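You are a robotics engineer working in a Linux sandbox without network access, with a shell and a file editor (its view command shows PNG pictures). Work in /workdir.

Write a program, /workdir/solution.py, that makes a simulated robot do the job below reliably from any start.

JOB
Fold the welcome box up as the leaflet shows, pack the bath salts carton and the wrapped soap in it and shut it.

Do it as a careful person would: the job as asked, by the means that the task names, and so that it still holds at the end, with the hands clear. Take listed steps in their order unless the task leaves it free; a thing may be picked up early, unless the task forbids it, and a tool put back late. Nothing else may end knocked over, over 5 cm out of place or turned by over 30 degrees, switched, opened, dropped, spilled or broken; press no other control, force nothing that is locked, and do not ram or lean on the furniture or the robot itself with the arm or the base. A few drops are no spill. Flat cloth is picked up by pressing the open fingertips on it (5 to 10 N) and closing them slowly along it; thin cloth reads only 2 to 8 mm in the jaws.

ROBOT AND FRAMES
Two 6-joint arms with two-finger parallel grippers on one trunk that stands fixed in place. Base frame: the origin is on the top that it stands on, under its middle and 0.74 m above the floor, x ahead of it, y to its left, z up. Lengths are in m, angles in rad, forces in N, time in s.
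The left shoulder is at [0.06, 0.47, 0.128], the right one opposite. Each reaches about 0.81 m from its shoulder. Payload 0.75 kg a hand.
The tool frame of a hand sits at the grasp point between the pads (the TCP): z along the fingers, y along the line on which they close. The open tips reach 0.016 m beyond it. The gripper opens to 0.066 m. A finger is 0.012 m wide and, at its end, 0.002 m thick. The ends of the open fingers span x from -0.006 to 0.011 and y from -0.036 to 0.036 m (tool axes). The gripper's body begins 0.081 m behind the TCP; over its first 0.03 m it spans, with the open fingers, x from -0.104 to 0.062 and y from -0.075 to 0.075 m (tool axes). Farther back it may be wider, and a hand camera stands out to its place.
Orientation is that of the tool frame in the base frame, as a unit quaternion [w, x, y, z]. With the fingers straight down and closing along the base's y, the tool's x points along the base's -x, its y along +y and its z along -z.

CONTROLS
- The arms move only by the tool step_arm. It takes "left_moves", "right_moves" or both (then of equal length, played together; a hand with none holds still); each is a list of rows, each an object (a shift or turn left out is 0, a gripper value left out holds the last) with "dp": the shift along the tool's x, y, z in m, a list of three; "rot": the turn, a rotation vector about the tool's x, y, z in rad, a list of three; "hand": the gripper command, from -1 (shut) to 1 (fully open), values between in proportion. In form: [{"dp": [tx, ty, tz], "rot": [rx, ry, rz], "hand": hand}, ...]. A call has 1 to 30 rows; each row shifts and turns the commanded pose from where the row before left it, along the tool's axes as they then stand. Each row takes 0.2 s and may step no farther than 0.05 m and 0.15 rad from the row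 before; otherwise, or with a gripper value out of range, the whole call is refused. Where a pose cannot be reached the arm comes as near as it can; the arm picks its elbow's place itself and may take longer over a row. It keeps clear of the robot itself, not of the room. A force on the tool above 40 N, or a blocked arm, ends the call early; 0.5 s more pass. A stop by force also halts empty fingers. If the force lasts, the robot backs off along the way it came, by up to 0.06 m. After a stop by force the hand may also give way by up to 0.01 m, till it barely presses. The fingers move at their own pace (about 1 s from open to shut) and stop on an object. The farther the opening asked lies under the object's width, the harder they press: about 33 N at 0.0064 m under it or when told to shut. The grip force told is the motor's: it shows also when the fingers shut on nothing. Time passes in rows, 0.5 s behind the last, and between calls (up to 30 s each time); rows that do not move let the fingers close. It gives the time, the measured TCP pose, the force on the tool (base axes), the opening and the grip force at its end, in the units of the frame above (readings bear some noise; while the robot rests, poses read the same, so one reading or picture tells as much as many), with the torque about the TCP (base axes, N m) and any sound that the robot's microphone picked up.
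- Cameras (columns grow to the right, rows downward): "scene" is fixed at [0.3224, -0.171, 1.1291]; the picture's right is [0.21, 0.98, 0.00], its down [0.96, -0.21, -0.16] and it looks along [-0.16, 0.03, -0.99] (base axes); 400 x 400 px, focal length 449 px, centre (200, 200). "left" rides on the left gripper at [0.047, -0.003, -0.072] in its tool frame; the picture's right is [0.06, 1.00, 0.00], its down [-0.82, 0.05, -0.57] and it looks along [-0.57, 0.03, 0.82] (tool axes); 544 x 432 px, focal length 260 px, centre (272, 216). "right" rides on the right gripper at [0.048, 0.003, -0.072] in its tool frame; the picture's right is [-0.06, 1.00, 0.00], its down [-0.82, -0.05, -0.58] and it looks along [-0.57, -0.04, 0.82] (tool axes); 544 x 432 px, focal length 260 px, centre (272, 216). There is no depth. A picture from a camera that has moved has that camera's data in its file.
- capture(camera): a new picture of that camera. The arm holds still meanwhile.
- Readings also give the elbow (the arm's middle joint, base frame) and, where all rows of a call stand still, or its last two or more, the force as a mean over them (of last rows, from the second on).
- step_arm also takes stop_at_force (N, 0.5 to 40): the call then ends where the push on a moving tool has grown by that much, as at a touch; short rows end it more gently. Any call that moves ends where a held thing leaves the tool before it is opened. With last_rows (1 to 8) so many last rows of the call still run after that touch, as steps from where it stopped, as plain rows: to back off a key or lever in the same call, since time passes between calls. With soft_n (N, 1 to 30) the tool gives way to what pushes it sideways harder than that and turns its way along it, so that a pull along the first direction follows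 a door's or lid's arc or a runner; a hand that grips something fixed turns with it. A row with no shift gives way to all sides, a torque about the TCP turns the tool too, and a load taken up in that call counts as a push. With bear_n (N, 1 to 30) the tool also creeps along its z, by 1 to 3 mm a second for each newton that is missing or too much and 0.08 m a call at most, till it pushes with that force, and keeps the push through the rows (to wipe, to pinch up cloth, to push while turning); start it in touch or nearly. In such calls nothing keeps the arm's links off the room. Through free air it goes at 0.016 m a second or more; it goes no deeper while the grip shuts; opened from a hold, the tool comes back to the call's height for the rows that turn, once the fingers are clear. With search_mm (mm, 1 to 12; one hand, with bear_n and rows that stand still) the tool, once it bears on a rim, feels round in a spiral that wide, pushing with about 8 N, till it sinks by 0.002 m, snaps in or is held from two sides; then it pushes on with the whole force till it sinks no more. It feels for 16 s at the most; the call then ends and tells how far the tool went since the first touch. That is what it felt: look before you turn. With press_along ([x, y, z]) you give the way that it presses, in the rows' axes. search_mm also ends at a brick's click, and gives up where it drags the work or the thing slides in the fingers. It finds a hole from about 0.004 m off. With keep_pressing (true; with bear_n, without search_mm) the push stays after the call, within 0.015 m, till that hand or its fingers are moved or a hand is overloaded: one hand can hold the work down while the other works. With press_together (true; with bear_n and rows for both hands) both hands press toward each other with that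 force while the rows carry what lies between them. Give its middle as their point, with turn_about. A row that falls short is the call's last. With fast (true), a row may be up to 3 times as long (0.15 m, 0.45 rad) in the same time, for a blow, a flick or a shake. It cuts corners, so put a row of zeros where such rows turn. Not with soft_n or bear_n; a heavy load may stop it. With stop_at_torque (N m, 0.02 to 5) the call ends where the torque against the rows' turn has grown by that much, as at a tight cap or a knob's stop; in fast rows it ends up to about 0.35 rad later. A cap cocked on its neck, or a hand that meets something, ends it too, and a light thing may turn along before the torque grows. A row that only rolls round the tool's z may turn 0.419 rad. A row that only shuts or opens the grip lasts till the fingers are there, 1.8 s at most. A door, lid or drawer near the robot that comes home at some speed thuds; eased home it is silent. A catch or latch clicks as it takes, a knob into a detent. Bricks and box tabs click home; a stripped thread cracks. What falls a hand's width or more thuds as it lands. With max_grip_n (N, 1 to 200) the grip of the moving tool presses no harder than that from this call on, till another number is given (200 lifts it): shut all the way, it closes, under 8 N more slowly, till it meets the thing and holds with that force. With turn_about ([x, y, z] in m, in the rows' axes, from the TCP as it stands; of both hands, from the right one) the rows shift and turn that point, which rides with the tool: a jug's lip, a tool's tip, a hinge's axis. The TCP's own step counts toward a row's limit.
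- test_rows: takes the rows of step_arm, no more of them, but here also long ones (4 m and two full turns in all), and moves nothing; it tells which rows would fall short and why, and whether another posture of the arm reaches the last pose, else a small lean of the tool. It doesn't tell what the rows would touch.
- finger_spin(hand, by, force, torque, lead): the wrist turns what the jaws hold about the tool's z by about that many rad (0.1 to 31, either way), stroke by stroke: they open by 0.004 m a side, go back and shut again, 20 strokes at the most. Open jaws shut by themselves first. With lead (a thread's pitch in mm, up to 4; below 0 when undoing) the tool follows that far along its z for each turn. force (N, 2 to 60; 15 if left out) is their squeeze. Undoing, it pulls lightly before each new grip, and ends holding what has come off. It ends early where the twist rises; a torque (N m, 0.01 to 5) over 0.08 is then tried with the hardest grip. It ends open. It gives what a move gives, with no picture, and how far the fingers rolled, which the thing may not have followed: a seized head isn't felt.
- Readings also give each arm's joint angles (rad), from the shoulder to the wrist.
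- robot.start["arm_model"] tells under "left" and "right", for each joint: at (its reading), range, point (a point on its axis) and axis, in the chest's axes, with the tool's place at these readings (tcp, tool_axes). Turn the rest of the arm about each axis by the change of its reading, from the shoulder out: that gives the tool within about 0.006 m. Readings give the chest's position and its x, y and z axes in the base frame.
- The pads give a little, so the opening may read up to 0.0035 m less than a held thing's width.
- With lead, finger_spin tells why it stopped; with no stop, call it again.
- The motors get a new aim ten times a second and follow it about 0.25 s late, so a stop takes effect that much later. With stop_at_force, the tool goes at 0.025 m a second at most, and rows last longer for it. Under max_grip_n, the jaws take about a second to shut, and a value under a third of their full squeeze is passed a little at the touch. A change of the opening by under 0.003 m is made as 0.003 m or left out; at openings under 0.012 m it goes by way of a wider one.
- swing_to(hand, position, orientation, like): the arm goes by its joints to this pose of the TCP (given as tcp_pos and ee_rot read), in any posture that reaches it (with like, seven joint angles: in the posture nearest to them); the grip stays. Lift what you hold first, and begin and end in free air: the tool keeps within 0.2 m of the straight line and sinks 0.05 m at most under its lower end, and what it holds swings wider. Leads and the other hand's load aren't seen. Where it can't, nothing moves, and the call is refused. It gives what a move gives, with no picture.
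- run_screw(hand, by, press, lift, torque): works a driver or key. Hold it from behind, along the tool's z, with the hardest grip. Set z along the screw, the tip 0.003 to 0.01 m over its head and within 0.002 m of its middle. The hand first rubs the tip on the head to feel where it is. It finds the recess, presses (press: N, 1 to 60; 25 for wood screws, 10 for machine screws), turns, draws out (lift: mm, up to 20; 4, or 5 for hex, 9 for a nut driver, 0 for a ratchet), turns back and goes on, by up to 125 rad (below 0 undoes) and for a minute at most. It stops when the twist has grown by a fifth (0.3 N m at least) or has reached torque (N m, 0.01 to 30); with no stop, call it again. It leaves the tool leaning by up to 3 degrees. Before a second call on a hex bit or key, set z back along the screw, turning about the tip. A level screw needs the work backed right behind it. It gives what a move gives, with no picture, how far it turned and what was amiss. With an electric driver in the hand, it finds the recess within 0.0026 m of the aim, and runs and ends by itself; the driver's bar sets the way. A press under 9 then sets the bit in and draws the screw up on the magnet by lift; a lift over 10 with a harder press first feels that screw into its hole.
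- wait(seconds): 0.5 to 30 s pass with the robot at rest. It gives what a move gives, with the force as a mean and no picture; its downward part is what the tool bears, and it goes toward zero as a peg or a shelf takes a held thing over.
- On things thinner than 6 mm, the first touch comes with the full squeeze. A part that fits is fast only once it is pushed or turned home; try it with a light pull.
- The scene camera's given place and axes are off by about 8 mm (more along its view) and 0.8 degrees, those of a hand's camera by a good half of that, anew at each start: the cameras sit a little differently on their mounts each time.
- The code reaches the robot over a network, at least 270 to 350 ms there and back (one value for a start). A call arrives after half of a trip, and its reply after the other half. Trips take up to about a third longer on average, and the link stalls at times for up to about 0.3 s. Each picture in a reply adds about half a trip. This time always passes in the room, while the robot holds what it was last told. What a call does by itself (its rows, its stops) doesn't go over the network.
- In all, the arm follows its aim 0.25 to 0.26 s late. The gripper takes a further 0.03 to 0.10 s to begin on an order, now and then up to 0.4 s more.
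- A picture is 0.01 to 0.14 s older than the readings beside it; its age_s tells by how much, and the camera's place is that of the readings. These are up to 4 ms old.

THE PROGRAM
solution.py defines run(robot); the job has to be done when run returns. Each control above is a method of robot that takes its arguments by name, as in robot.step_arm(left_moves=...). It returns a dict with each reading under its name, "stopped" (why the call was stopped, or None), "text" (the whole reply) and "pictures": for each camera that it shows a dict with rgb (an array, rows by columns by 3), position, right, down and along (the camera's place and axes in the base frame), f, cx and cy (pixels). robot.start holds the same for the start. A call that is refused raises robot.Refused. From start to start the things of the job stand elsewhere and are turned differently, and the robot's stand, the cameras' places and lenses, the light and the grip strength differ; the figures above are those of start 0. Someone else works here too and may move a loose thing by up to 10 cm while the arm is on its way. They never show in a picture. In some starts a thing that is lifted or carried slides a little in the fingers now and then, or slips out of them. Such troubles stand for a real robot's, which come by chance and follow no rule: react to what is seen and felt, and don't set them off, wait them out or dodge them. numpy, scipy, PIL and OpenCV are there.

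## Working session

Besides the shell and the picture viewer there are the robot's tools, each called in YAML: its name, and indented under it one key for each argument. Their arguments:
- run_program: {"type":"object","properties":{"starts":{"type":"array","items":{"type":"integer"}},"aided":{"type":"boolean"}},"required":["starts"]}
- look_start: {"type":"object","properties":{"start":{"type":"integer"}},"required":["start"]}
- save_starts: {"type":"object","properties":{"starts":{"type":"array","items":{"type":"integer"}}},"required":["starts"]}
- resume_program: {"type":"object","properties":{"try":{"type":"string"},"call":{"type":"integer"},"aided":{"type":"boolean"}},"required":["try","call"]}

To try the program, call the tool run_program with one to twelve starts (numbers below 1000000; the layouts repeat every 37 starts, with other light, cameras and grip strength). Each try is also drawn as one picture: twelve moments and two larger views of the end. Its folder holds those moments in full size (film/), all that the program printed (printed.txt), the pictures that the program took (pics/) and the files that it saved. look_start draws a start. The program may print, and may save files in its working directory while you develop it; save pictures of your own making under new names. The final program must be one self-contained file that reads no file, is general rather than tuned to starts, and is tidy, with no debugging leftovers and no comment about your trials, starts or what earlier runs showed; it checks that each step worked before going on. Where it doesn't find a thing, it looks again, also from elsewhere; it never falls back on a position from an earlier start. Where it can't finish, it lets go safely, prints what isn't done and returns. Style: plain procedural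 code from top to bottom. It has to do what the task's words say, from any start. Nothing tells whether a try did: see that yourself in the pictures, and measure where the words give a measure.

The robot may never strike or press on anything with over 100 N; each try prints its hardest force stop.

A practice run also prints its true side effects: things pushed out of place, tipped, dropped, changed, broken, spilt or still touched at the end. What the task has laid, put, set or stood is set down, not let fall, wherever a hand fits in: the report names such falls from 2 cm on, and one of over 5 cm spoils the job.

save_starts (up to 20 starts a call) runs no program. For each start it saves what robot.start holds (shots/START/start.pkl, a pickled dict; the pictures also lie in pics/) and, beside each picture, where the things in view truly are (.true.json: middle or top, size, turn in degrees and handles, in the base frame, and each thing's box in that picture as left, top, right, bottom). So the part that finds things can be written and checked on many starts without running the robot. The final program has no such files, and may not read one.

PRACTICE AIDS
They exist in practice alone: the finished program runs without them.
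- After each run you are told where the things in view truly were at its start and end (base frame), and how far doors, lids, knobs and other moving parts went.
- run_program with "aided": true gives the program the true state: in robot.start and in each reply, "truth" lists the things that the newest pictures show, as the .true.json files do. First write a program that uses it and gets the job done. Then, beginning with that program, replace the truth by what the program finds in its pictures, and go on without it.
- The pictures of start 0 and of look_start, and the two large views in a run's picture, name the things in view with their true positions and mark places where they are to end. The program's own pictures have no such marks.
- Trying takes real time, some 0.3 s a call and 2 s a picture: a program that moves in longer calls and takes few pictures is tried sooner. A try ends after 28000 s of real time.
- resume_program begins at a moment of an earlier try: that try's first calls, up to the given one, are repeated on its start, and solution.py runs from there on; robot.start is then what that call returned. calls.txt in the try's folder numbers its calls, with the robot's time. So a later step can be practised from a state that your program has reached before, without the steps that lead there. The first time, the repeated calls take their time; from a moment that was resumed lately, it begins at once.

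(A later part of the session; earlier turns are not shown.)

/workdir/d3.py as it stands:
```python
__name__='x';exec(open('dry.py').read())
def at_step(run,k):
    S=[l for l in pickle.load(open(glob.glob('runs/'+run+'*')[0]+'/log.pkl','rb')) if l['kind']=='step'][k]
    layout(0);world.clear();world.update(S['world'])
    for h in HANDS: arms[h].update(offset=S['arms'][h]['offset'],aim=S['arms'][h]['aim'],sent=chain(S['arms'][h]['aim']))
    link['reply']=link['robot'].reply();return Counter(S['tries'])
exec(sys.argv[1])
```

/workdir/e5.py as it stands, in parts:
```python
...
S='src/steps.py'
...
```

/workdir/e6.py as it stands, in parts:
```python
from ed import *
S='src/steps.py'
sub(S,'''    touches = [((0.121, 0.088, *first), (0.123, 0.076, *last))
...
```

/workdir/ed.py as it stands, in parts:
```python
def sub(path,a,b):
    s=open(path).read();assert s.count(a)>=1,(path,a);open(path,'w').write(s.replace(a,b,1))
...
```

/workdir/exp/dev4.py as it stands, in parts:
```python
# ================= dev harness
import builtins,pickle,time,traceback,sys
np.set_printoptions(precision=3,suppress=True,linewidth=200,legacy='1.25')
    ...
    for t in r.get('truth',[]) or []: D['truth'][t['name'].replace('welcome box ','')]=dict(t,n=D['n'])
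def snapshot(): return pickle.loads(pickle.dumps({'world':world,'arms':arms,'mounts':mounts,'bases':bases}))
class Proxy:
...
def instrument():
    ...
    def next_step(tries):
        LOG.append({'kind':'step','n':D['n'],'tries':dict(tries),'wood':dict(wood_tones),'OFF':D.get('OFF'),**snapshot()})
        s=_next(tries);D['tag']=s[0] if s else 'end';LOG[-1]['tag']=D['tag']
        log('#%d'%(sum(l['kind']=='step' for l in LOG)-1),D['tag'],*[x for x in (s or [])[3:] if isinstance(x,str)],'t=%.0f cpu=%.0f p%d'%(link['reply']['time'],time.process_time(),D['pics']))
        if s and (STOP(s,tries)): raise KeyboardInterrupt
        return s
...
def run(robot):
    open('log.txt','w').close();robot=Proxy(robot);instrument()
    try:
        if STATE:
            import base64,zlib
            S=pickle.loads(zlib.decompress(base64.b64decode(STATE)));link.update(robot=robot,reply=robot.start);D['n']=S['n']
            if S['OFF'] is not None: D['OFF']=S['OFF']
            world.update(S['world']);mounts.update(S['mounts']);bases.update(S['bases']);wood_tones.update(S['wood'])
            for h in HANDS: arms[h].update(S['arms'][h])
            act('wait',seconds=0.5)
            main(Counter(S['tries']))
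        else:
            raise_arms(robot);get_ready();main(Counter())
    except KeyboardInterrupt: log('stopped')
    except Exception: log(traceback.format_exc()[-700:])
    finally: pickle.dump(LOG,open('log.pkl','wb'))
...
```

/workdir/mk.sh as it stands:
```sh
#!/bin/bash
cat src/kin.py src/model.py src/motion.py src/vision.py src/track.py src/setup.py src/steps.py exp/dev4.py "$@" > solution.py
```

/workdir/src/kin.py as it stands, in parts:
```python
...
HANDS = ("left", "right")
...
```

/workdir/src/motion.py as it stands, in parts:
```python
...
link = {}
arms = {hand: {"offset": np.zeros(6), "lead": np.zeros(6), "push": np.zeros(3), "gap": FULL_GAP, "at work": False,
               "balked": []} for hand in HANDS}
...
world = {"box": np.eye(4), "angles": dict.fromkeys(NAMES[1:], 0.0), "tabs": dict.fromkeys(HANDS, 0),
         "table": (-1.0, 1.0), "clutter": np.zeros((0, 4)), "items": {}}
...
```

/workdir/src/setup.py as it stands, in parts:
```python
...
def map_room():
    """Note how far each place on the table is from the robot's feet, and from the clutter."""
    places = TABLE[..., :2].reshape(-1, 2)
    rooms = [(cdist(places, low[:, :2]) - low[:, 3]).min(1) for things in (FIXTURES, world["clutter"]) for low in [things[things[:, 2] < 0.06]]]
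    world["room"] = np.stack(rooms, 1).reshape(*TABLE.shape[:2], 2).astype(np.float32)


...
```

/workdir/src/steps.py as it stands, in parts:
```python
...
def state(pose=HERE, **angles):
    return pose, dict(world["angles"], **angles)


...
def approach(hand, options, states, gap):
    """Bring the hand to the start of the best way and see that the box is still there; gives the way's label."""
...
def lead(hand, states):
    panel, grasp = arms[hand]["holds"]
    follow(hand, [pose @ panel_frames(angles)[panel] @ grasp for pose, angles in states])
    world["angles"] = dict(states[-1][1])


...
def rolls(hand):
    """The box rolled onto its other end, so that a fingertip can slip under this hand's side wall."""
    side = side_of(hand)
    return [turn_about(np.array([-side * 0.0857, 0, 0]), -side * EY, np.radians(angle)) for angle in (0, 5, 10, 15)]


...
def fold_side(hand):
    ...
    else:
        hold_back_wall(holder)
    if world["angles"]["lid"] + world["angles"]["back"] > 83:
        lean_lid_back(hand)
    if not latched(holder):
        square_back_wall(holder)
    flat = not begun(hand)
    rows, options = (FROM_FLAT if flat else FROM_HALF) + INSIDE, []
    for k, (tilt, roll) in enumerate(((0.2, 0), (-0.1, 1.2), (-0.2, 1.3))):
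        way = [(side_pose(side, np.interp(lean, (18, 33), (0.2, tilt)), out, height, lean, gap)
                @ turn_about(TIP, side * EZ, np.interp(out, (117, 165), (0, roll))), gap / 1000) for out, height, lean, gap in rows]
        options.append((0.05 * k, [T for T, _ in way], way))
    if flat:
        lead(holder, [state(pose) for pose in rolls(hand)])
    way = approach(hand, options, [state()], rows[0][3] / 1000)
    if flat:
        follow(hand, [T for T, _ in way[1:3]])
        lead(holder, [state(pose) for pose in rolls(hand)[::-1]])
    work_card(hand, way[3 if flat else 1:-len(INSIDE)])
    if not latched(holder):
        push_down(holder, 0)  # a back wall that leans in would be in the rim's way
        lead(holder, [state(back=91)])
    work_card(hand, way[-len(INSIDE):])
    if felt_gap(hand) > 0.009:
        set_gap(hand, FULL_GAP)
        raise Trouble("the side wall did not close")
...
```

```bash
cd /workdir && cp -r src old/src_ctx12a && python3 - <<'EOF'
from ed import *
sub('src/steps.py',"enumerate(((0.2, 0), (-0.1, 1.2), (-0.2, 1.3))):","enumerate(((0.2, 0), (-0.1, 1.2), (0.02, 1.1), (-0.2, 1.3))):")
sub('src/steps.py',"np.interp(out, (117, 165), (0, roll))","np.interp(out, (90, 165), (0, roll))")
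sub('src/steps.py',"""    if flat:
        lead(holder, [state(pose) for pose in rolls(hand)])
    way = approach(hand, options, [state()], rows[0][3] / 1000)
    if flat:
""","""    way = approach(hand, options, [state()], rows[0][3] / 1000)
    if flat:
        lead(holder, [state(pose) for pose in rolls(hand)])
""")
sub('exp/dev4.py',"def snapshot(): return pickle.loads(pickle.dumps({'world':world,","def snapshot(full=True): return pickle.loads(pickle.dumps({'world':{k:v for k,v in world.items() if k!='room'},")
sub('exp/dev4.py',"            for h in HANDS: arms[h].update(S['arms'][h])\n","            for h in HANDS: arms[h].update(S['arms'][h])\n            map_room()\n")
sub('exp/dev4.py',"cpu=%.0f p%d'%(link['reply']['time'],time.process_time(),D['pics']))","cpu=%.0f p%d'%(link['reply']['time'],time.process_time(),D['pics']),*(['mem',resource.getrusage(0).ru_maxrss//1000] if not s else []))")
sub('exp/dev4.py',"import builtins,","import resource,builtins,")
sub('d3.py',"world.update(S['world'])","world.update(S['world']);map_room()")
EOF
cat src/vision.py src/track.py src/setup.py
```

```text
# ---------------------------------------------------------------- pictures

MIDDLE = (0.15, 0.0)
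wood_tones = {}


def camera_pose(picture):
    U, _, V = np.linalg.svd(np.c_[picture["right"], picture["down"], picture["along"]])
    return frame(U @ V, picture["position"])


def nudge(values):
    return frame(rot(values[:3]), values[3:])


def project(view, points):
    local = (points - view["T"][:3, 3]) @ view["T"][:3, :3]
    return np.clip(view["centre"] + view["f"] * local[..., :2] / np.maximum(local[..., 2:], 1e-4), -9000, 9000)


def sample(image, pixels):
    rows = pixels.reshape(-1, pixels.shape[-2], 2).astype(np.float32)
    return cv2.remap(image, rows, None, cv2.INTER_LINEAR).reshape(pixels.shape[:-1] + image.shape[2:])


def blur(image, sigma):
    return cv2.GaussianBlur(image.astype(np.float32), (0, 0), sigma)


def slopes(image):
    return cv2.Sobel(image, cv2.CV_32F, 1, 0) / 8, cv2.Sobel(image, cv2.CV_32F, 0, 1) / 8


def clear_of_robot(view):
    """1 where the picture shows nothing of the robot itself, else 0."""
    hidden = np.zeros(view["rgb"].shape[:2], np.uint8)
    round_parts = [POST * [1, 1, 1, 0.9]]
    for hand in HANDS:
        blocks = hand_blocks(felt_gap(hand))[len(BODY) * (hand == view["camera"]):]
        for corners in apply(true_pose(hand), block_corners(blocks)).reshape(-1, 8, 3):
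            if hand == view["camera"] or apply(inv(view["T"]), corners)[:, 2].min() > 0.01:
                cv2.fillConvexPoly(hidden, cv2.convexHull(project(view, corners).astype(np.int32)), 1)
        if hand != view["camera"]:
            round_parts.append(link_balls(hand, arms[hand]["aim"]))
    for ball in np.concatenate(round_parts):
        depth = apply(inv(view["T"]), ball[:3])[2]
        if depth > 0.08:
            cv2.circle(hidden, project(view, ball[:3]).astype(int).tolist(), int(view["f"] * ball[3] / depth), 1, -1)
    return 1 - cv2.dilate(hidden, np.ones((5, 5))).astype(np.float32)


def lens_pose(view):
    camera = view["camera"]
    if camera in HANDS:
        return forward(camera, view["joints"] + arms[camera]["offset"]) @ arms[camera]["lens"] @ mounts[camera]
    return view["given"] @ mounts[camera]


def make_view(camera, picture):
    view = {"camera": camera, "rgb": picture["rgb"], "f": picture["f"], "given": camera_pose(picture),
            "centre": np.array([picture["cx"], picture["cy"]]) - 0.5}
    if camera in HANDS:
        view["joints"] = unchain(shifted(view["given"], *-SHOULDER[camera]) @ inv(arms[camera]["lens"]), arms[camera]["aim"])
    view["T"] = lens_pose(view)
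    view["clear"] = clear_of_robot(view)
    return view


def take_view(camera):
    return make_view(camera, link["robot"].capture(camera=camera)["pictures"][camera])


def take_views():
    return [take_view(camera) for camera in mounts]


def plane(centre, half, cell):
    """A square grid of points at table height."""
    steps = np.arange(-half, half, cell)
    return np.dstack(np.meshgrid(centre[0] + steps, centre[1] + steps, 0.0, indexing="ij"))


CELL = 0.005
TABLE = plane(MIDDLE, 0.75, CELL)


def from_map(table_map, points):
    return sample(table_map, (points - TABLE[0, 0])[..., 1::-1] / CELL)


def inland(points):
    """How far from the table's free edge."""
    return (points[..., 0] - world["edge"]) * np.cos(world["facing"])


def colours(view):
    """Which pixels show what, judged by their tint and brightness against the wooden top."""
    if "colours" not in view:
        r, g, b = np.log(blur(view["rgb"], 0.7) + 2).transpose(2, 0, 1)
        tone = np.dstack([r - g, g - b, g])
        if view["camera"] not in wood_tones:
            pixels = project(view, plane(MIDDLE, 0.45, 0.008))
            seen = sample(tone, pixels)[sample(view["clear"], pixels) > 0.99]
            wood_tones[view["camera"]] = np.median(seen[seen[:, 0] > np.percentile(seen[:, 0], 95) - 0.12], 0)
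        red, yellow, light = (tone - wood_tones[view["camera"]]).transpose(2, 0, 1)
        masks = {"anything": 1,
                 "wood": (red - 0.45 * yellow > -0.05) & (abs(yellow) < 0.25),
                 "card": (abs(red + 0.21) < 0.1) & (abs(yellow + 0.22) < 0.16) & (light > 0.45),
                 "paper": (red < -0.12) & (yellow < 0) & (light > 0.5),
                 SALTS: (red - 0.45 * yellow > -0.06) & (yellow < -0.42) & (light > -1.2),
                 SOAP: (yellow - 2 * red > 0.7) & (red < -0.2) & (light > -1.5)}
        view["colours"] = {name: mask * view["clear"] for name, mask in masks.items()}
    return view["colours"]


def share(views, colour, points):
    """How much of the views that see each point show this colour there."""
    pixels = [project(view, points) for view in views]
    seen = sum(sample(view["clear"], at) for view, at in zip(views, pixels))
    return sum(sample(colours(view)[colour], at) for view, at in zip(views, pixels)) / np.maximum(seen, 1)


def on_table(x, y, yaw):
    return frame(rz(yaw), (x, y, 0))


def yaw_of(T):
    return np.arctan2(T[1, 0], T[0, 0])


def flat_pose(T):
    return np.array([*T[:2, 3], yaw_of(T)])


def placed(poses, points):
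    """The points as they lie at each of the poses (x, y, yaw)."""
    c, s = np.cos(poses[:, 2:]), np.sin(poses[:, 2:])
    x, y, z = points.T
    return np.dstack([poses[:, :1] + c * x - s * y, poses[:, 1:2] + s * x + c * y, z + 0 * c])


def search(score, centre, half, step, rounds):
    """The best of a grid of values round a centre, and of ever finer grids round that."""
    best, half, step = np.array([centre, half, step], float)
    for _ in range(rounds):
        axes = [c + s * np.arange(-round(h / s), round(h / s) + 1) for c, h, s in zip(best, half, step)]
        grid = np.stack(np.meshgrid(*axes), -1).reshape(-1, len(best))
        scores = np.concatenate([score(part) for part in np.array_split(grid, len(grid) // 1000 + 1)])
        best, half, step = grid[scores.argmax()], np.minimum(half, step), step / 2
    return best, scores.max()


# ---------------------------------------------------------------- finding things on the table

def on_blank(points):
    return np.any([inside(panel["outline"], points) for panel in PANELS.values()], 0)


OUTWARD = np.cross(EDGES["along"], EZ)
FREE_EDGE = ~EDGES["creased"] & ~np.any([inside(panel["outline"], EDGES["place"] + 0.003 * OUTWARD) & (EDGES["panel"] != k)
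                                         for k, panel in enumerate(PANELS.values())], 0)


def find_blank(views, centre, half):
    """Where the flat blank's shape best covers card and leaves out wood."""
    border = (EDGES["place"] + 0.014 * OUTWARD)[::8]
    border = border[~on_blank(border)]
    within = (EDGES["place"] - 0.014 * OUTWARD)[FREE_EDGE][::7]
    card = blur(share(views, "card", TABLE) - share(views, "wood", TABLE), 1.5)
    weights = np.r_[np.full(len(within), 0.5 / len(within)), np.full(len(border), -0.5 / len(border))]

    def score(poses):
        return from_map(card, placed(poses, np.r_[within, border])) @ weights

    pose, fit = search(score, centre, half, (0.016, 0.016, 0.1), 4)
    return on_table(*pose), fit


def leaflet_points(across, up):
    """Points on the face of the standing leaflet, from the middle of its foot."""
    return np.array([(0.1 * v, 0.21 * u, 0.28 * v) for u in across for v in up])


def find_leaflet(views, facing):
    face = leaflet_points(np.linspace(-0.95, 0.95, 11), (0.025, 0.25, 0.5, 0.75, 0.97))
    within, beside = (np.r_[leaflet_points((-size, size), np.linspace(0.05, 0.95, 7)), leaflet_points(np.linspace(-0.9, 0.9, 9), [size])]
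                      for size in (0.96, 1.05))
    before = leaflet_points(np.linspace(-1, 1, 13), [0]) - 0.012 * EX
    signs = ((face, "paper", 1), (face, "wood", -1), (within, "paper", 0.5), (within, "wood", -0.5),
             (beside, "paper", -0.7), (before, "wood", 0.5))

    def score(poses):
        return sum(weight * share(views, colour, placed(poses, points)).mean(1) for points, colour, weight in signs)

    pose, _ = search(score, (MIDDLE[0] + 0.33 * np.cos(facing), 0, facing), (0.2, 0.42, 0.35), (0.02, 0.03, 0.117), 4)
    return on_table(*pose)


def find_table_edge(views, facing):
    """The x of the table's free edge."""
    band = np.array([(x, y, 0) for x in (0.002, 0.006, 0.012, 0.02) for y in np.arange(-0.35, 0.36, 0.01)])

    def score(poses):
        return (share(views, "wood", placed(poses, band)) - share(views, "wood", placed(poses, -band))).mean(1)

    pose, fit = search(score, (MIDDLE[0] - 0.3 * np.cos(facing), 0, facing), (0.25, 0, 0), (0.004, 1, 1), 3)
    if fit < 0.1:
        raise Trouble("the table's edge is not in sight")
    return pose[0]


def item_map(view, colour):
    """For each pixel: whether it shows this colour or the ground, and whether neither robot nor raised card hides it."""
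    clear, masks = view["clear"].copy(), colours(view)
    for name, F in panel_frames(world["angles"]).items():
        corners = apply(world["box"] @ F, np.pad(PANELS[name]["outline"], ((0, 0), (0, 1))))
        if corners[:, 2].max() > 0.02:
            cv2.fillPoly(clear, [project(view, np.maximum(corners, (-np.inf, -np.inf, 0.02))).astype(np.int32)], 0)
    return np.dstack([(masks[colour] - np.maximum(masks["wood"], masks["card"])) * clear, clear])


def find_block(views, colour, size, near, reach, barred=None):
    """The pose of a block of this colour and size within reach of a pose, and how well it fits, up to 1."""
    rim = np.array([(u, v) for u in np.linspace(-1, 1, 5) for v in np.linspace(-1, 1, 4) if 1 in (abs(u), abs(v))])
    rings = np.array([(*spot, z) for offset in (-0.007, -0.002, 0.002, 0.007) for z in (-size[2] / 2, size[2] / 2)
                      for spot in rim * (size[:2] / 2 + offset)])
    maps = [item_map(view, colour) for view in views]

    def score(poses):
        points = apply(near, placed(poses, rings))
        sums = sum(sample(image, project(view, points)) for view, image in zip(views, maps))
        shown = (sums[..., 0] / np.maximum(sums[..., 1], 1)).reshape(len(poses), 4, 2, -1)
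        inner, outer = shown[:, :2].mean((1, 2, 3)), shown[:, 2:].min(2).mean((1, 2))
        allowed = barred is None or np.linalg.norm(points.mean(1) - barred, axis=1) > 0.05
        return np.minimum(inner, (inner - outer) / 2) * allowed

    pose, fit = search(score, (0, 0, 0), (reach, reach, 1.4), (0.014, 0.014, 0.47), 5)
    return near @ on_table(*pose), fit


# ---------------------------------------------------------------- calibrating on the flat blank

def twist(T):
    return np.r_[rotvec(T[:3, :3]), T[:3, 3]]


def normals_in(view, points, along):
    pixels = project(view, points)
    run = project(view, points + 1e-4 * along) - pixels
    return pixels, run[..., ::-1] * [-1, 1] / (np.linalg.norm(run, axis=-1, keepdims=True) + 1e-12)


def fit_outline(view, box):
    """The camera's pose over the flat blank, from its outline, and a weight that tells how sure it is."""
    rgb = blur(view["rgb"], 0.8)
    grey = rgb[..., 1:].mean(2)
    bright, slope = np.percentile(grey, 97), np.dstack(slopes(grey))
    robot = (rgb[..., 0] < 0.5 * bright) & (rgb[..., 0] < 1.3 * rgb[..., 2] + 4)
    robot = cv2.dilate(cv2.morphologyEx(robot.astype(np.uint8), cv2.MORPH_OPEN, np.ones((7, 7))), np.ones((9, 9)))
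    usable = np.pad(1 - robot[3:-3, 3:-3], 3).astype(np.float32)
    points, along = EDGES["place"][FREE_EDGE] + EZ * CARD / 2, EDGES["along"][FREE_EDGE]
    first = inv(box) @ view["T"]
    view = dict(view, T=first)
    stay = np.diag([0.06 ** -2] * 3 + [0.02 ** -2] * 3)
    for reach in (14, 14, 10, 7, 5, 3, 3, 2, 2)[4 * (view["camera"] == "scene"):]:
        pixels, normal = normals_in(view, points, along)
        steps, rows = np.arange(-reach, reach + 0.1, 0.5), np.arange(len(points))
        across = pixels[:, None] + normal[:, None] * steps[:, None]
        drop, free = -(sample(slope, across) * normal[:, None]).sum(2), sample(usable, across)
        peak = (drop * free * np.exp(-0.5 * (steps / reach) ** 2)).argmax(1).clip(1, len(steps) - 2)
        for _ in range(2):
            peak = (peak - 1 + drop[rows[:, None], peak[:, None] + [-1, 0, 1]].argmax(1)).clip(1, len(steps) - 2)
        a, b, c = (drop[rows, peak + k] for k in (-1, 0, 1))
        good = (b > 0.025 * bright) & (free[rows, peak] > 0.99) & (b >= np.maximum(a, c))
        miss = (steps[peak] + 0.25 * (a - c) / np.minimum(a - 2 * b + c, -1e-6))[good]
        local, normal = apply(inv(view["T"]), points[good]), normal[good]
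        pull = view["f"] / local[:, 2:] * np.c_[normal, -(normal * local[:, :2]).sum(1) / local[:, 2]]
        J, change = np.c_[np.cross(pull, local), -pull], np.zeros(6)
        for _ in range(4):
            weighted = J.T / (2 + 2 * ((miss - J @ change) / (0.3 * reach)) ** 2) ** 2
            change = np.linalg.solve(weighted @ J + stay, weighted @ miss + stay @ twist(inv(view["T"]) @ first))
        view["T"] = view["T"] @ nudge(change)
    doubt = np.linalg.inv(weighted @ J + np.eye(6)) + np.diag([0.001 ** 2] * 3 + [0.00025 ** 2] * 3)
    return view["T"], np.linalg.cholesky(np.linalg.inv(doubt)).T * ((abs(miss - J @ change) < 0.7).sum() > 70)


def set_calibration(values):
    """Take on the joints' offsets, the arms' mounts and the cameras' mounts, six values each."""
    for hand, offset, base in zip(HANDS, values, values[2:]):
        arms[hand].update(offset=offset, aim=arms[hand]["aim"] - arms[hand]["offset"] + offset)
        bases[hand] = frame(p=SHOULDER[hand]) @ nudge(base)
    mounts.update(zip(list(mounts), map(nudge, values[4:])))


def calibrate(views, fits):
    """Find the calibration and the blank's place that best explain the views; gives each view's misfit."""
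    box = world["box"]
    spread = np.ravel([[0.04] * 6] * 2 + [[0.005, 0.005, 0.001, 0.004, 0.004, 0.001]] * 2 + [[0.008] * 3 + [0.005] * 3] * 2
                      + [[0.015] * 3 + [0.012] * 3, [0.05] * 6])

    def misfits(values):
        values = values.reshape(-1, 6)
        set_calibration(values)
        world["box"] = box @ on_table(*values[7, :3])
        for view in views:
            view["T"] = lens_pose(view)
        return np.array([weight @ twist(inv(world["box"] @ T) @ view["T"]) for view, (T, weight) in zip(views, fits)])

    values, trust = 0 * spread, np.ones((len(views), 1))
    for scale in (300, 100, 30, 10, 5, 5, 5):
        miss = misfits(values)
        J = np.array([((misfits(values + 1e-6 * step) - miss) * trust).ravel() / 1e-6 for step in np.eye(len(values))])
        values = values - np.linalg.solve(J @ J.T + np.diag(spread ** -2), J @ (miss * trust).ravel() + values / spread ** 2)
        sizes = np.linalg.norm(misfits(values), axis=1)
        trust = 1 / np.hypot(1, sizes[:, None] / scale)
    return np.where([weight.any() for _, weight in fits], sizes, np.inf)


def viewpoints(hand, count):
    """Postures, as unlike as can be, from which the hand's camera sees the blank."""
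    random, found = np.random.default_rng(1), []
    things, card = surroundings(hand), box_points(world["box"], world["angles"])[::5]
    for _ in range(500):
        target = apply(world["box"], random.uniform((-0.09, -0.03, 0), (0.09, 0.12, 0)))
        z = unit([*random.uniform(-1.2, 1.2, 2), -1])
        T = tool_pose(target - z * random.uniform(0.13, 0.3), z, random.normal(size=3)) @ frame(ry(0.15))
        found += [Q[0] for Q, room in joint_paths(hand, [T])
                  if room > 0.1 and abs(Q[0, [0, 3]]).max() < 1.7 and clearance(hand, Q[0], FULL_GAP, things, card) > 0.058]
    if len(found) < count:
        raise Trouble("no room to look at the blank")
    chosen = [min(found, key=lambda q: abs(q - REST[hand]).sum())]
    while len(chosen) < count:
        scale = np.array([2, 2, 2, 1, 1.5, 0.6])
        chosen.append(found[cdist(found * scale, chosen * scale).min(1).argmax()])
    return chosen[:1] + sorted(chosen[1:], key=lambda q: q[5])


# ---------------------------------------------------------------- following the box as it is folded

def make_sheet():
    """Which panel lies at each millimetre of the flat blank."""
    sheet = np.full((600, 600), -1, np.int16)
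    for k, panel in enumerate(PANELS.values()):
        cv2.fillPoly(sheet, [np.round(panel["outline"] * 1000 + 300).astype(np.int32)], k)
    return sheet


SHEET = make_sheet()
MARKS = {key: values[::2] for key, values in EDGES.items()}


def in_sight(eye, points, frames):
    """Which points no panel hides."""
    ends = (points - frames[:, None, :3, 3]) @ frames[:, :3, :3]
    rays = (eye - frames[:, None, :3, 3]) @ frames[:, :3, :3] - ends
    part = (CARD / 2 - ends[..., 2]) / (rays[..., 2] + 1e-12)
    x, y = ((1000 * (ends[..., k] + part * rays[..., k]) + 300.5).clip(0, 599).astype(int) for k in (0, 1))
    return ~((SHEET[y, x] == np.arange(len(frames))[:, None]) & (part > 0.001) & (part < 1)).any(0)


def edge_map(view, width):
    """For each pixel: the direction and strength of the edge there, whether it shows wood, and whether it counts."""
    if ("edges", width) not in view:
        gx, gy = slopes(np.log(blur(view["rgb"], 0.8) + 20))
        power = (gx * gx + gy * gy).mean(2)
        field = np.dstack([(gx * gx - gy * gy).mean(2), 2 * (gx * gy).mean(2)]) / (blur(power, 2) + 0.02 ** 2)[..., None]
        sigma = np.hypot(0.7, width * view["f"] / np.linalg.norm(view["T"][:3, 3] - world["box"][:3, 3]))
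        field = blur(field * view["clear"][..., None], sigma) * np.hypot(1, sigma) / 2
        field /= np.maximum(np.linalg.norm(field, axis=2, keepdims=True), 1)
        wood = cv2.erode(colours(view)["wood"].astype(np.float32), np.ones((3, 3)))
        view["edges", width] = np.dstack([field, blur(wood, sigma), view["clear"]]).astype(np.float32)
    return view["edges", width]


def evidence(views, box, angles, width):
    """For each mark on the box's edges: how much the views show of it, and how much they should."""
    frames = box @ np.array(list(panel_frames(angles).values()))
    own = frames[MARKS["panel"], :3]
    points = np.einsum("nij,nj->ni", own[..., :3], MARKS["place"]) + own[..., 3]
    along = np.einsum("nij,nj->ni", own[..., :3], MARKS["along"])
    within = points + 0.006 * np.cross(own[..., 2], along)
    shown, due = 0, 0
    for view in views:
        pixels, ahead, inner = project(view, np.array([points, points + 0.001 * along, within]))
        (a, b, _, clear), (_, _, wood, _) = sample(edge_map(view, width), np.array([pixels, inner])).transpose(0, 2, 1)
        u, v = (ahead - pixels).T
        length = np.hypot(u, v) + 1e-9
        weight = np.minimum(length, 0.8) * clear * in_sight(view["T"][:3, 3], points, frames) * (1 - 0.6 * MARKS["creased"])
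        shown = shown + weight * (a * (v * v - u * u) - 2 * b * u * v) / length ** 2 - 0.4 * wood
        due = due + weight
    return shown, due


def agreement(views, width=0.0007):
    shown, due = evidence(views, world["box"], world["angles"], width)
    return shown.sum() / (due.sum() + 10)


def fit_box(views, doubts):
    """Fit the box's place and its folds to the views; `doubts` tells by how many degrees each fold may be off."""
    box, guess = world["box"], np.array([0, 0, 0] + [world["angles"][name] for name in doubts])
    spread = np.array([0.012, 0.012, 0.09] + list(doubts.values()))
    grain = np.array([0.0015, 0.0015, 0.011] + [1.2 if name in ("back", "lid") else 2.5 for name in doubts])
    moves = [(step, doubt / size) for step, doubt, size in zip(np.diag(grain), spread, grain)]
    moves += [(grain * ([0, way, 1] + [0] * len(doubts)), 4) for way in (1, -1)]
    linked = [({"back": 2, "lid": -2.8}, 6), ({"lid": 2, "tuck": -4}, 6)]
    linked += [({"outer" + side: 2, "rim" + side: 2.2, "inner" + side: 1.6}, doubts.get("outer" + side, 0) / 4) for side in "+-"]
    moves = [(np.array([0, 0, 0] + [steps.get(name, 0) for name in doubts]), reach) for steps, reach in linked if reach > 10] + moves
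    moves += [(np.array([0, 0, 0] + [steps.get(name, 0) for name in doubts]), reach) for steps, reach in linked[:2]]

    def state(values):
        return box @ on_table(*values[:3]), dict(world["angles"], **dict(zip(doubts, values[3:])))

    def score(values, width):
        if not (-45 < values.min() and values.max() < 140):
            return -np.inf
        shown, due = evidence(views, *state(values), width)
        return (shown - 0.15 * due).sum() - np.log1p((2 * (values - guess) / spread) ** 2).sum()

    values = guess
    for width, stride, most in ((0.003, 2, 30), (0.0015, 1, 60), (0.0007, 0.5, 3), (0.0007, 0.2, 2)):
        for step, reach in moves:
            count = min(round(reach / stride), most)
            values = max((values + k * stride * step for k in range(-count, count + 1)), key=lambda v: score(v, width))
    values[3:][(guess[3:] == 0) & (abs(values[3:]) < 10)] = 0
    world["box"], world["angles"] = state(values)


def seek_box(views):
    """Find the box, folded as it was, farther from where it was."""
    points = box_points(np.eye(4), world["angles"])[::9]

    def score(poses):
        places = apply(world["box"], placed(poses, points))
        free = (inland(places) > 0) & (from_map(world["room"], places)[..., 1] > 0)
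        return ((share(views[-1:], "anything", places) - 2 * share(views[-1:], "wood", places)) * free).mean(1)

    def edge_score(poses):
        return [evidence(views, world["box"] @ on_table(*pose), world["angles"], 0.003)[0].sum() for pose in poses]

    found = [search(score, (0, 0, turn), (0.15, 0.15, 0), (0.015, 0.015, 1), 2)[0] for turn in np.arange(-0.9, 0.91, 0.06)]
    found = [search(edge_score, pose, (0.021, 0.021, 0), (0.007, 0.007, 1), 1) for pose in found]
    world["box"] = world["box"] @ on_table(*max(found, key=lambda pair: pair[1])[0])


# ---------------------------------------------------------------- getting ready

BOTTLE = np.array([0.02, 0.02, 0.036])


def raise_arms(robot):
    link.update(robot=robot, reply=robot.start)
    for hand in HANDS:
        take_up_pose(hand)
        tool = shifted(read_pose(robot.start, hand), *SHOULDER[hand])
        arms[hand]["lens"] = inv(tool) @ camera_pose(robot.start["pictures"][hand])
    for hand in HANDS:
        swing(hand, raised(arms[hand]["aim"], 0.12))
        swing(hand, REST[hand])


def overview():
    for hand in HANDS:
        rest(hand)
    return take_views()


def look_round():
    """Views from the resting poses, and then with the arms turned to either side."""
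    for turn in (0, 0.5, -0.5):
        for hand in HANDS:
            travel(hand, raised(REST[hand], 0.15 * abs(turn)) + np.sign(SHOULDER[hand][1]) * turn * np.eye(6)[0])
        yield take_views()


def map_room():
    """Note how far each place on the table is from the robot's feet, and from the clutter."""
    places = TABLE[..., :2].reshape(-1, 2)
    rooms = [(cdist(places, low[:, :2]) - low[:, 3]).min(1) for things in (FIXTURES, world["clutter"]) for low in [things[things[:, 2] < 0.06]]]
    world["room"] = np.stack(rooms, 1).reshape(*TABLE.shape[:2], 2).astype(np.float32)


def note_clutter(views):
    """Find the leaflet (in the first three views) and the shampoo bottle, which are to stay where they are."""
    face = leaflet_points(np.linspace(-1, 1, 21), np.linspace(0, 1, 12))
    foot = leaflet_points((-1, 1), np.linspace(0, 2, 12)) * [1, 1, 0]
    world["clutter"] = balls(apply(find_leaflet(views[:3], world["facing"]), np.r_[face, foot]), 0.008)
    soap, _ = find_block(views, SOAP, ITEMS[SOAP], frame(p=(*MIDDLE, ITEMS[SOAP][2] / 2)), 0.45)
    bottle, fit = find_block(views, SOAP, BOTTLE, frame(p=(*MIDDLE, BOTTLE[2] / 2)), 0.45, soap[:3, 3])
    if fit > 0.25:
        world["clutter"] = np.r_[world["clutter"], balls(apply(bottle, [(0, 0, -0.01), (0, 0, 0.025)]), 0.022)]
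    map_room()


def note_item(views, name, enough=0.28):
    """See whether an item is still where it was, else where it is now; tells whether it is in sight."""
    size, known = ITEMS[name], world["items"].get(name)
    near, reach = ((*MIDDLE, 0), 0.45) if known is None else (flat_pose(known), 0.14)
    seen, fit = find_block(views, name, size, shifted(on_table(*near), z=size[2] / 2), reach)
    if fit > enough and (known is None or np.linalg.norm((seen - known)[:3] @ [0.03, 0, 0, 1]) > 0.016):
        world["items"][name] = seen
    return fit > enough


def survey(views):
    """Find the blank, calibrate both arms on it, and find what else is on the table."""
    world["box"], fit = find_blank(views, (*MIDDLE, 0), (0.3, 0.4, np.pi))
    if fit < 0.2:
        raise Trouble("the flat box is not in sight")
    world["facing"] = 0.0 if world["box"][0, 1] > 0 else np.pi
    note_clutter(views)
    near, views = flat_pose(world["box"]), []
    for hand in HANDS:
        rest(other(hand))
        for q in viewpoints(hand, 8):
            travel(hand, q)
            views.append(take_view(hand))
    views = overview() + views
    calibrate(views, [fit_outline(view, find_blank([view], near, (0.08, 0.08, 0.2))[0]) for view in views])
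    if (calibrate(views, [fit_outline(view, world["box"]) for view in views]) > 5).sum() > 3:
        raise Trouble("the views of the flat box do not agree")
    world["edge"] = find_table_edge(views, world["facing"])
    world["table"] = sorted([world["edge"], world["edge"] + 2 * np.cos(world["facing"])])
    note_clutter(views)
    for name in ITEMS:
        note_item(views[:3], name)


def get_ready():
    for views in look_round():
        try:
            return survey(views)
        except Trouble as trouble:
            print("looking round: %s" % trouble)
            set_calibration(np.zeros((7, 6)))
    raise Trouble("the flat box could not be made out")
```

```bash
cd /workdir && ./mk.sh && python3 -c "import ast;ast.parse(open('solution.py').read())" && cat dr.sh && ./dr.sh - 3 8 0
```

```text
#!/bin/bash
export OMP_NUM_THREADS=1 OPENBLAS_NUM_THREADS=1; st=$1; shift; echo $@ | xargs -n 1 -P 2 python3 dry.py $st 2>&1 | cut -c1-230
8 RF[b 4,26] RF[w 32,22] RF(-7,-20,-61) RF FB(7,-16,-118) FB C(19,0,-90) SF fe be fe be S S P P w w T q q L | 1266s cpu 18
3 RF[b 27,30] RF[w 2,21] RF(-2,-22,-115) RF FB(7,-15,-118) FB C(19,0,-90) SF fe be fe be S S P P w w T q q L | 1177s cpu 22
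0 RF(37,-3,121) RF FB C(26,0,90) SF fe be fe be S S P P w w T q q L | 1030s cpu 10
```

run_program:
  starts: [260,261,262,264,265,267,269,270,273,277,279,280]
  aided: true

```text
start 260: the program ran to its end; ended at 1369 s after 796 calls; force stops 0; side effects: none; picture: runs/083_start260/film.png
truly, at the start (base frame, m): welcome box middle [0.113, -0.15, 0.001], turned -110.0 degrees; bath salts carton middle [0.101, 0.134, 0.009], turned 103.0 degrees; welcome box inside top [0.117, -0.151, 0.002], turned -110.0 degrees; wrapped soap middle [0.412, 0.095, 0.009], turned -36.0 degrees; welcome box left lid wing middle [0.306, -0.114, 0.001], turned to 0.0 degrees (shut 90.0, open 0.0); welcome box left back ear middle [0.228, -0.076, 0.001], turned to 0.0 degrees (shut 90.0, open 0.0); welcome box left inner wall middle [0.172, 0.016, 0.001], turned to 0.0 degrees (shut 90.0, open 0.0); welcome box left wall top middle [0.162, -0.013, 0.001], turned to 0.0 degrees (shut 90.0, open 0.0); welcome box left outer wall middle [0.152, -0.042, 0.001], turned to -0.0 degrees (shut 90.0, open 0.0); guest shampoo miniature middle [0.44, 0.25, 0.028], turned 171.0 degrees; leaflet middle [0.524, -0.191, 0.133], turned -85.0 degrees; welcome box tuck flap middle [0.346, -0.233, 0.001], turned to -0.0 degrees (shut 90.0, open 0.0); welcome box right lid wing middle [0.239, -0.3, 0.001], turned to 0.0 degrees (shut 90.0, open 0.0); welcome box lid middle [0.271, -0.206, 0.001], turned to -0.0 degrees (shut 90.0, open 0.0); welcome box back wall middle [0.193, -0.178, 0.001], turned to -0.0 degrees (shut 90.0, open 0.0); welcome box right back ear middle [0.155, -0.279, 0.001], turned to 0.0 degrees (shut 90.0, open 0.0)
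truly, at the end (base frame, m): welcome box left wall top middle [0.19, 0.081, 0.058], turned to 88.9 degrees (shut 90.0, open 0.0); welcome box right wall top middle [0.181, -0.086, 0.058], turned to 88.7 degrees (shut 90.0, open 0.0); welcome box left lid wing middle [0.189, 0.072, 0.035], turned to 99.4 degrees (shut 90.0, open 0.0); welcome box left outer wall middle [0.19, 0.084, 0.03], turned to 89.5 degrees (shut 90.0, open 0.0); welcome box left inner wall middle [0.19, 0.079, 0.03], turned to 90.9 degrees (shut 90.0, open 0.0); welcome box right lid wing middle [0.18, -0.077, 0.035], turned to 97.4 degrees (shut 90.0, open 0.0); welcome box right outer wall middle [0.181, -0.088, 0.03], turned to 89.5 degrees (shut 90.0, open 0.0); welcome box right inner wall middle [0.181, -0.083, 0.03], turned to 90.6 degrees (shut 90.0, open 0.0); welcome box lid middle [0.185, -0.002, 0.056], turned to 91.0 degrees (shut 90.0, open 0.0); welcome box front wall middle [0.129, 0.001, 0.029], turned to 89.3 degrees (shut 90.0, open 0.0); welcome box back wall middle [0.241, -0.005, 0.03], turned to 91.2 degrees (shut 90.0, open 0.0); guest shampoo miniature middle [0.44, 0.25, 0.028], turned 171.0 degrees
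truly, parts that move: welcome box left lid wing turns from 90 (shut) to 0 (open) degrees: 0 at the start, -1.1 to 172 on the way, 99.4 at the end; welcome box left back ear turns from 90 (shut) to 0 (open) degrees: 0 at the start, 0 to 147.6 on the way, 89.5 at the end; welcome box left inner wall turns from 90 (shut) to 0 (open) degrees: 0 at the start, -0.1 to 94.6 on the way, 90.9 at the end; welcome box left wall top turns from 90 (shut) to 0 (open) degrees: 0 at the start, -0.1 to 102.2 on the way, 88.9 at the end; welcome box left outer wall turns from 90 (shut) to 0 (open) degrees: -0 at the start, -0 to 90.4 on the way, 89.5 at the end; welcome box tuck flap turns from 90 (shut) to 0 (open) degrees: -0 at the start, -3.6 to 121.5 on the way, 88.6 at the end; welcome box right lid wing turns from 90 (shut) to 0 (open) degrees: 0 at the start, 0 to 172 on the way, 97.4 at the end; welcome box lid turns from 90 (shut) to 0 (open) degrees: -0 at the start, -29.6 to 91 on the way, 91 at the end

start 261: the program ran to its end; ended at 1387 s after 865 calls; force stops 0; side effects: none; picture: runs/083_start261/film.png
truly, at the start (base frame, m): welcome box middle [0.056, -0.204, 0.001], turned -58.0 degrees; bath salts carton middle [0.2, 0.104, 0.009], turned 129.0 degrees; welcome box inside top [0.059, -0.202, 0.002], turned -58.0 degrees; wrapped soap middle [0.361, 0.076, 0.009], turned 6.0 degrees; leaflet middle [0.495, -0.205, 0.133], turned -102.0 degrees; guest shampoo miniature middle [0.44, 0.25, 0.028], turned 171.0 degrees; welcome box right inner wall middle [0.149, -0.353, 0.001], turned to 0.0 degrees (shut 90.0, open 0.0); welcome box right lid wing middle [0.252, -0.198, 0.001], turned to 0.0 degrees (shut 90.0, open 0.0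); welcome box right back ear middle [0.184, -0.252, 0.001], turned to 0.0 degrees (shut 90.0, open 0.0); welcome box right wall top middle [0.133, -0.327, 0.001], turned to 0.0 degrees (shut 90.0, open 0.0); welcome box right outer wall middle [0.117, -0.301, 0.001], turned to -0.0 degrees (shut 90.0, open 0.0); welcome box lid middle [0.198, -0.115, 0.001], turned to -0.0 degrees (shut 90.0, open 0.0); welcome box right front ear middle [0.043, -0.34, 0.001], turned to -0.0 degrees (shut 90.0, open 0.0); welcome box back wall middle [0.128, -0.159, 0.001], turned to -0.0 degrees (shut 90.0, open 0.0); welcome box tuck flap middle [0.266, -0.073, 0.001], turned to -0.0 degrees (shut 90.0, open 0.0)
truly, at the end (base frame, m): welcome box left wall top middle [0.185, 0.08, 0.058], turned to 88.4 degrees (shut 90.0, open 0.0); welcome box right wall top middle [0.183, -0.088, 0.058], turned to 89.1 degrees (shut 90.0, open 0.0); welcome box left lid wing middle [0.184, 0.071, 0.035], turned to 98.1 degrees (shut 90.0, open 0.0); welcome box left outer wall middle [0.185, 0.082, 0.03], turned to 89.6 degrees (shut 90.0, open 0.0); welcome box right lid wing middle [0.182, -0.079, 0.035], turned to 97.5 degrees (shut 90.0, open 0.0); welcome box left inner wall middle [0.185, 0.077, 0.03], turned to 91.6 degrees (shut 90.0, open 0.0); welcome box right outer wall middle [0.183, -0.09, 0.03], turned to 89.5 degrees (shut 90.0, open 0.0); welcome box right inner wall middle [0.183, -0.085, 0.03], turned to 90.3 degrees (shut 90.0, open 0.0); welcome box lid middle [0.184, -0.004, 0.056], turned to 90.9 degrees (shut 90.0, open 0.0); welcome box front wall middle [0.128, -0.003, 0.029], turned to 89.2 degrees (shut 90.0, open 0.0); welcome box back wall middle [0.24, -0.005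, 0.03], turned to 91.2 degrees (shut 90.0, open 0.0); guest shampoo miniature middle [0.44, 0.25, 0.028], turned 171.0 degrees; leaflet middle [0.495, -0.205, 0.133], turned -102.0 degrees
truly, parts that move: welcome box right inner wall turns from 90 (shut) to 0 (open) degrees: 0 at the start, -7.1 to 95.6 on the way, 90.3 at the end; welcome box right lid wing turns from 90 (shut) to 0 (open) degrees: 0 at the start, -0.6 to 170 on the way, 97.5 at the end; welcome box right back ear turns from 90 (shut) to 0 (open) degrees: 0 at the start, -0.6 to 149.5 on the way, 89.5 at the end; welcome box right wall top turns from 90 (shut) to 0 (open) degrees: 0 at the start, -7.7 to 101.5 on the way, 89.1 at the end; welcome box right outer wall turns from 90 (shut) to 0 (open) degrees: -0 at the start, -22.5 to 90.5 on the way, 89.5 at the end; welcome box lid turns from 90 (shut) to 0 (open) degrees: -0 at the start, -26.7 to 90.9 on the way, 90.9 at the end; welcome box right front ear turns from 90 (shut) to 0 (open) degrees: -0 at the start, -27.5 to 144.4 on the way, 89.5 at the end; welcome box back wall turns from 90 (shut) to 0 (open) degrees: -0 at the start, -0.5 to 140.1 on the way, 91.2 at the end
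bath salts carton packed: stopped in row 5 (left hand): the held thing left the tool; the commanded pose is now the measured one

start 262: the program ran to its end; ended at 1313 s after 775 calls; force stops 0; side effects: none; picture: runs/083_start262/film.png
truly, at the start (base frame, m): welcome box middle [0.038, -0.194, 0.001], turned -115.0 degrees; bath salts carton middle [0.212, 0.24, 0.009], turned -174.0 degrees; welcome box inside top [0.042, -0.196, 0.002], turned -115.0 degrees; wrapped soap middle [0.324, 0.088, 0.009], turned 144.0 degrees; welcome box left inner wall middle [0.113, -0.035, 0.001], turned to 0.0 degrees (shut 90.0, open 0.0); welcome box left lid wing middle [0.234, -0.177, 0.001], turned to 0.0 degrees (shut 90.0, open 0.0); welcome box left back ear middle [0.159, -0.132, 0.001], turned to 0.0 degrees (shut 90.0, open 0.0); leaflet middle [0.499, -0.213, 0.133], turned -85.0 degrees; welcome box left wall top middle [0.1, -0.063, 0.001], turned to 0.0 degrees (shut 90.0, open 0.0); welcome box left outer wall middle [0.087, -0.091, 0.001], turned to -0.0 degrees (shut 90.0, open 0.0); welcome box tuck flap middle [0.263, -0.3, 0.001], turned to -0.0 degrees (shut 90.0, open 0.0); welcome box lid middle [0.19, -0.266, 0.001], turned to -0.0 degrees (shut 90.0, open 0.0); guest shampoo miniature middle [0.44, 0.25, 0.028], turned 171.0 degrees; welcome box left front ear middle [0.009, -0.061, 0.001], turned to -0.0 degrees (shut 90.0, open 0.0); welcome box back wall middle [0.115, -0.23, 0.001], turned to -0.0 degrees (shut 90.0, open 0.0); welcome box right lid wing middle [0.15, -0.356, 0.001], turned to 0.0 degrees (shut 90.0, open 0.0)
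truly, at the end (base frame, m): welcome box middle [0.194, -0.02, 0.001], turned -92.0 degrees; bath salts carton middle [0.244, 0.301, 0.009], turned -174.0 degrees; welcome box inside top [0.198, -0.02, 0.002], turned -92.0 degrees; wrapped soap middle [0.358, 0.358, 0.009], turned 144.0 degrees; welcome box right front ear middle [0.159, -0.106, 0.029], turned to 81.9 degrees (shut 90.0, open 0.0); welcome box left inner wall middle [0.2, 0.146, 0.024], turned to 0.0 degrees (shut 90.0, open 0.0); welcome box left front ear middle [0.165, 0.067, 0.029], turned to 82.9 degrees (shut 90.0, open 0.0); welcome box right lid wing middle [0.298, -0.123, 0.102], turned to -0.0 degrees (shut 90.0, open 0.0); welcome box right back ear middle [0.235, -0.107, 0.035], turned to 85.6 degrees (shut 90.0, open 0.0); welcome box front wall middle [0.138, -0.018, 0.029], turned to 88.2 degrees (shut 90.0, open 0.0); welcome box left lid wing middle [0.304, 0.075, 0.102], turned to -0.2 degrees (shut 90.0, open 0.0); welcome box left wall top middle [0.199, 0.124, 0.003], turned to 43.8 degrees (shut 90.0, open 0.0); welcome box right wall top middle [0.19, -0.165, 0.004], turned to 0.4 degrees (shut 90.0, open 0.0); welcome box right outer wall middle [0.191, -0.135, 0.002], turned to 2.4 degrees (shut 90.0, open 0.0); welcome box right inner wall middle [0.189, -0.196, 0.005], turned to 0.5 degrees (shut 90.0, open 0.0); welcome box left back ear middle [0.241, 0.065, 0.035], turned to 81.9 degrees (shut 90.0, open 0.0)
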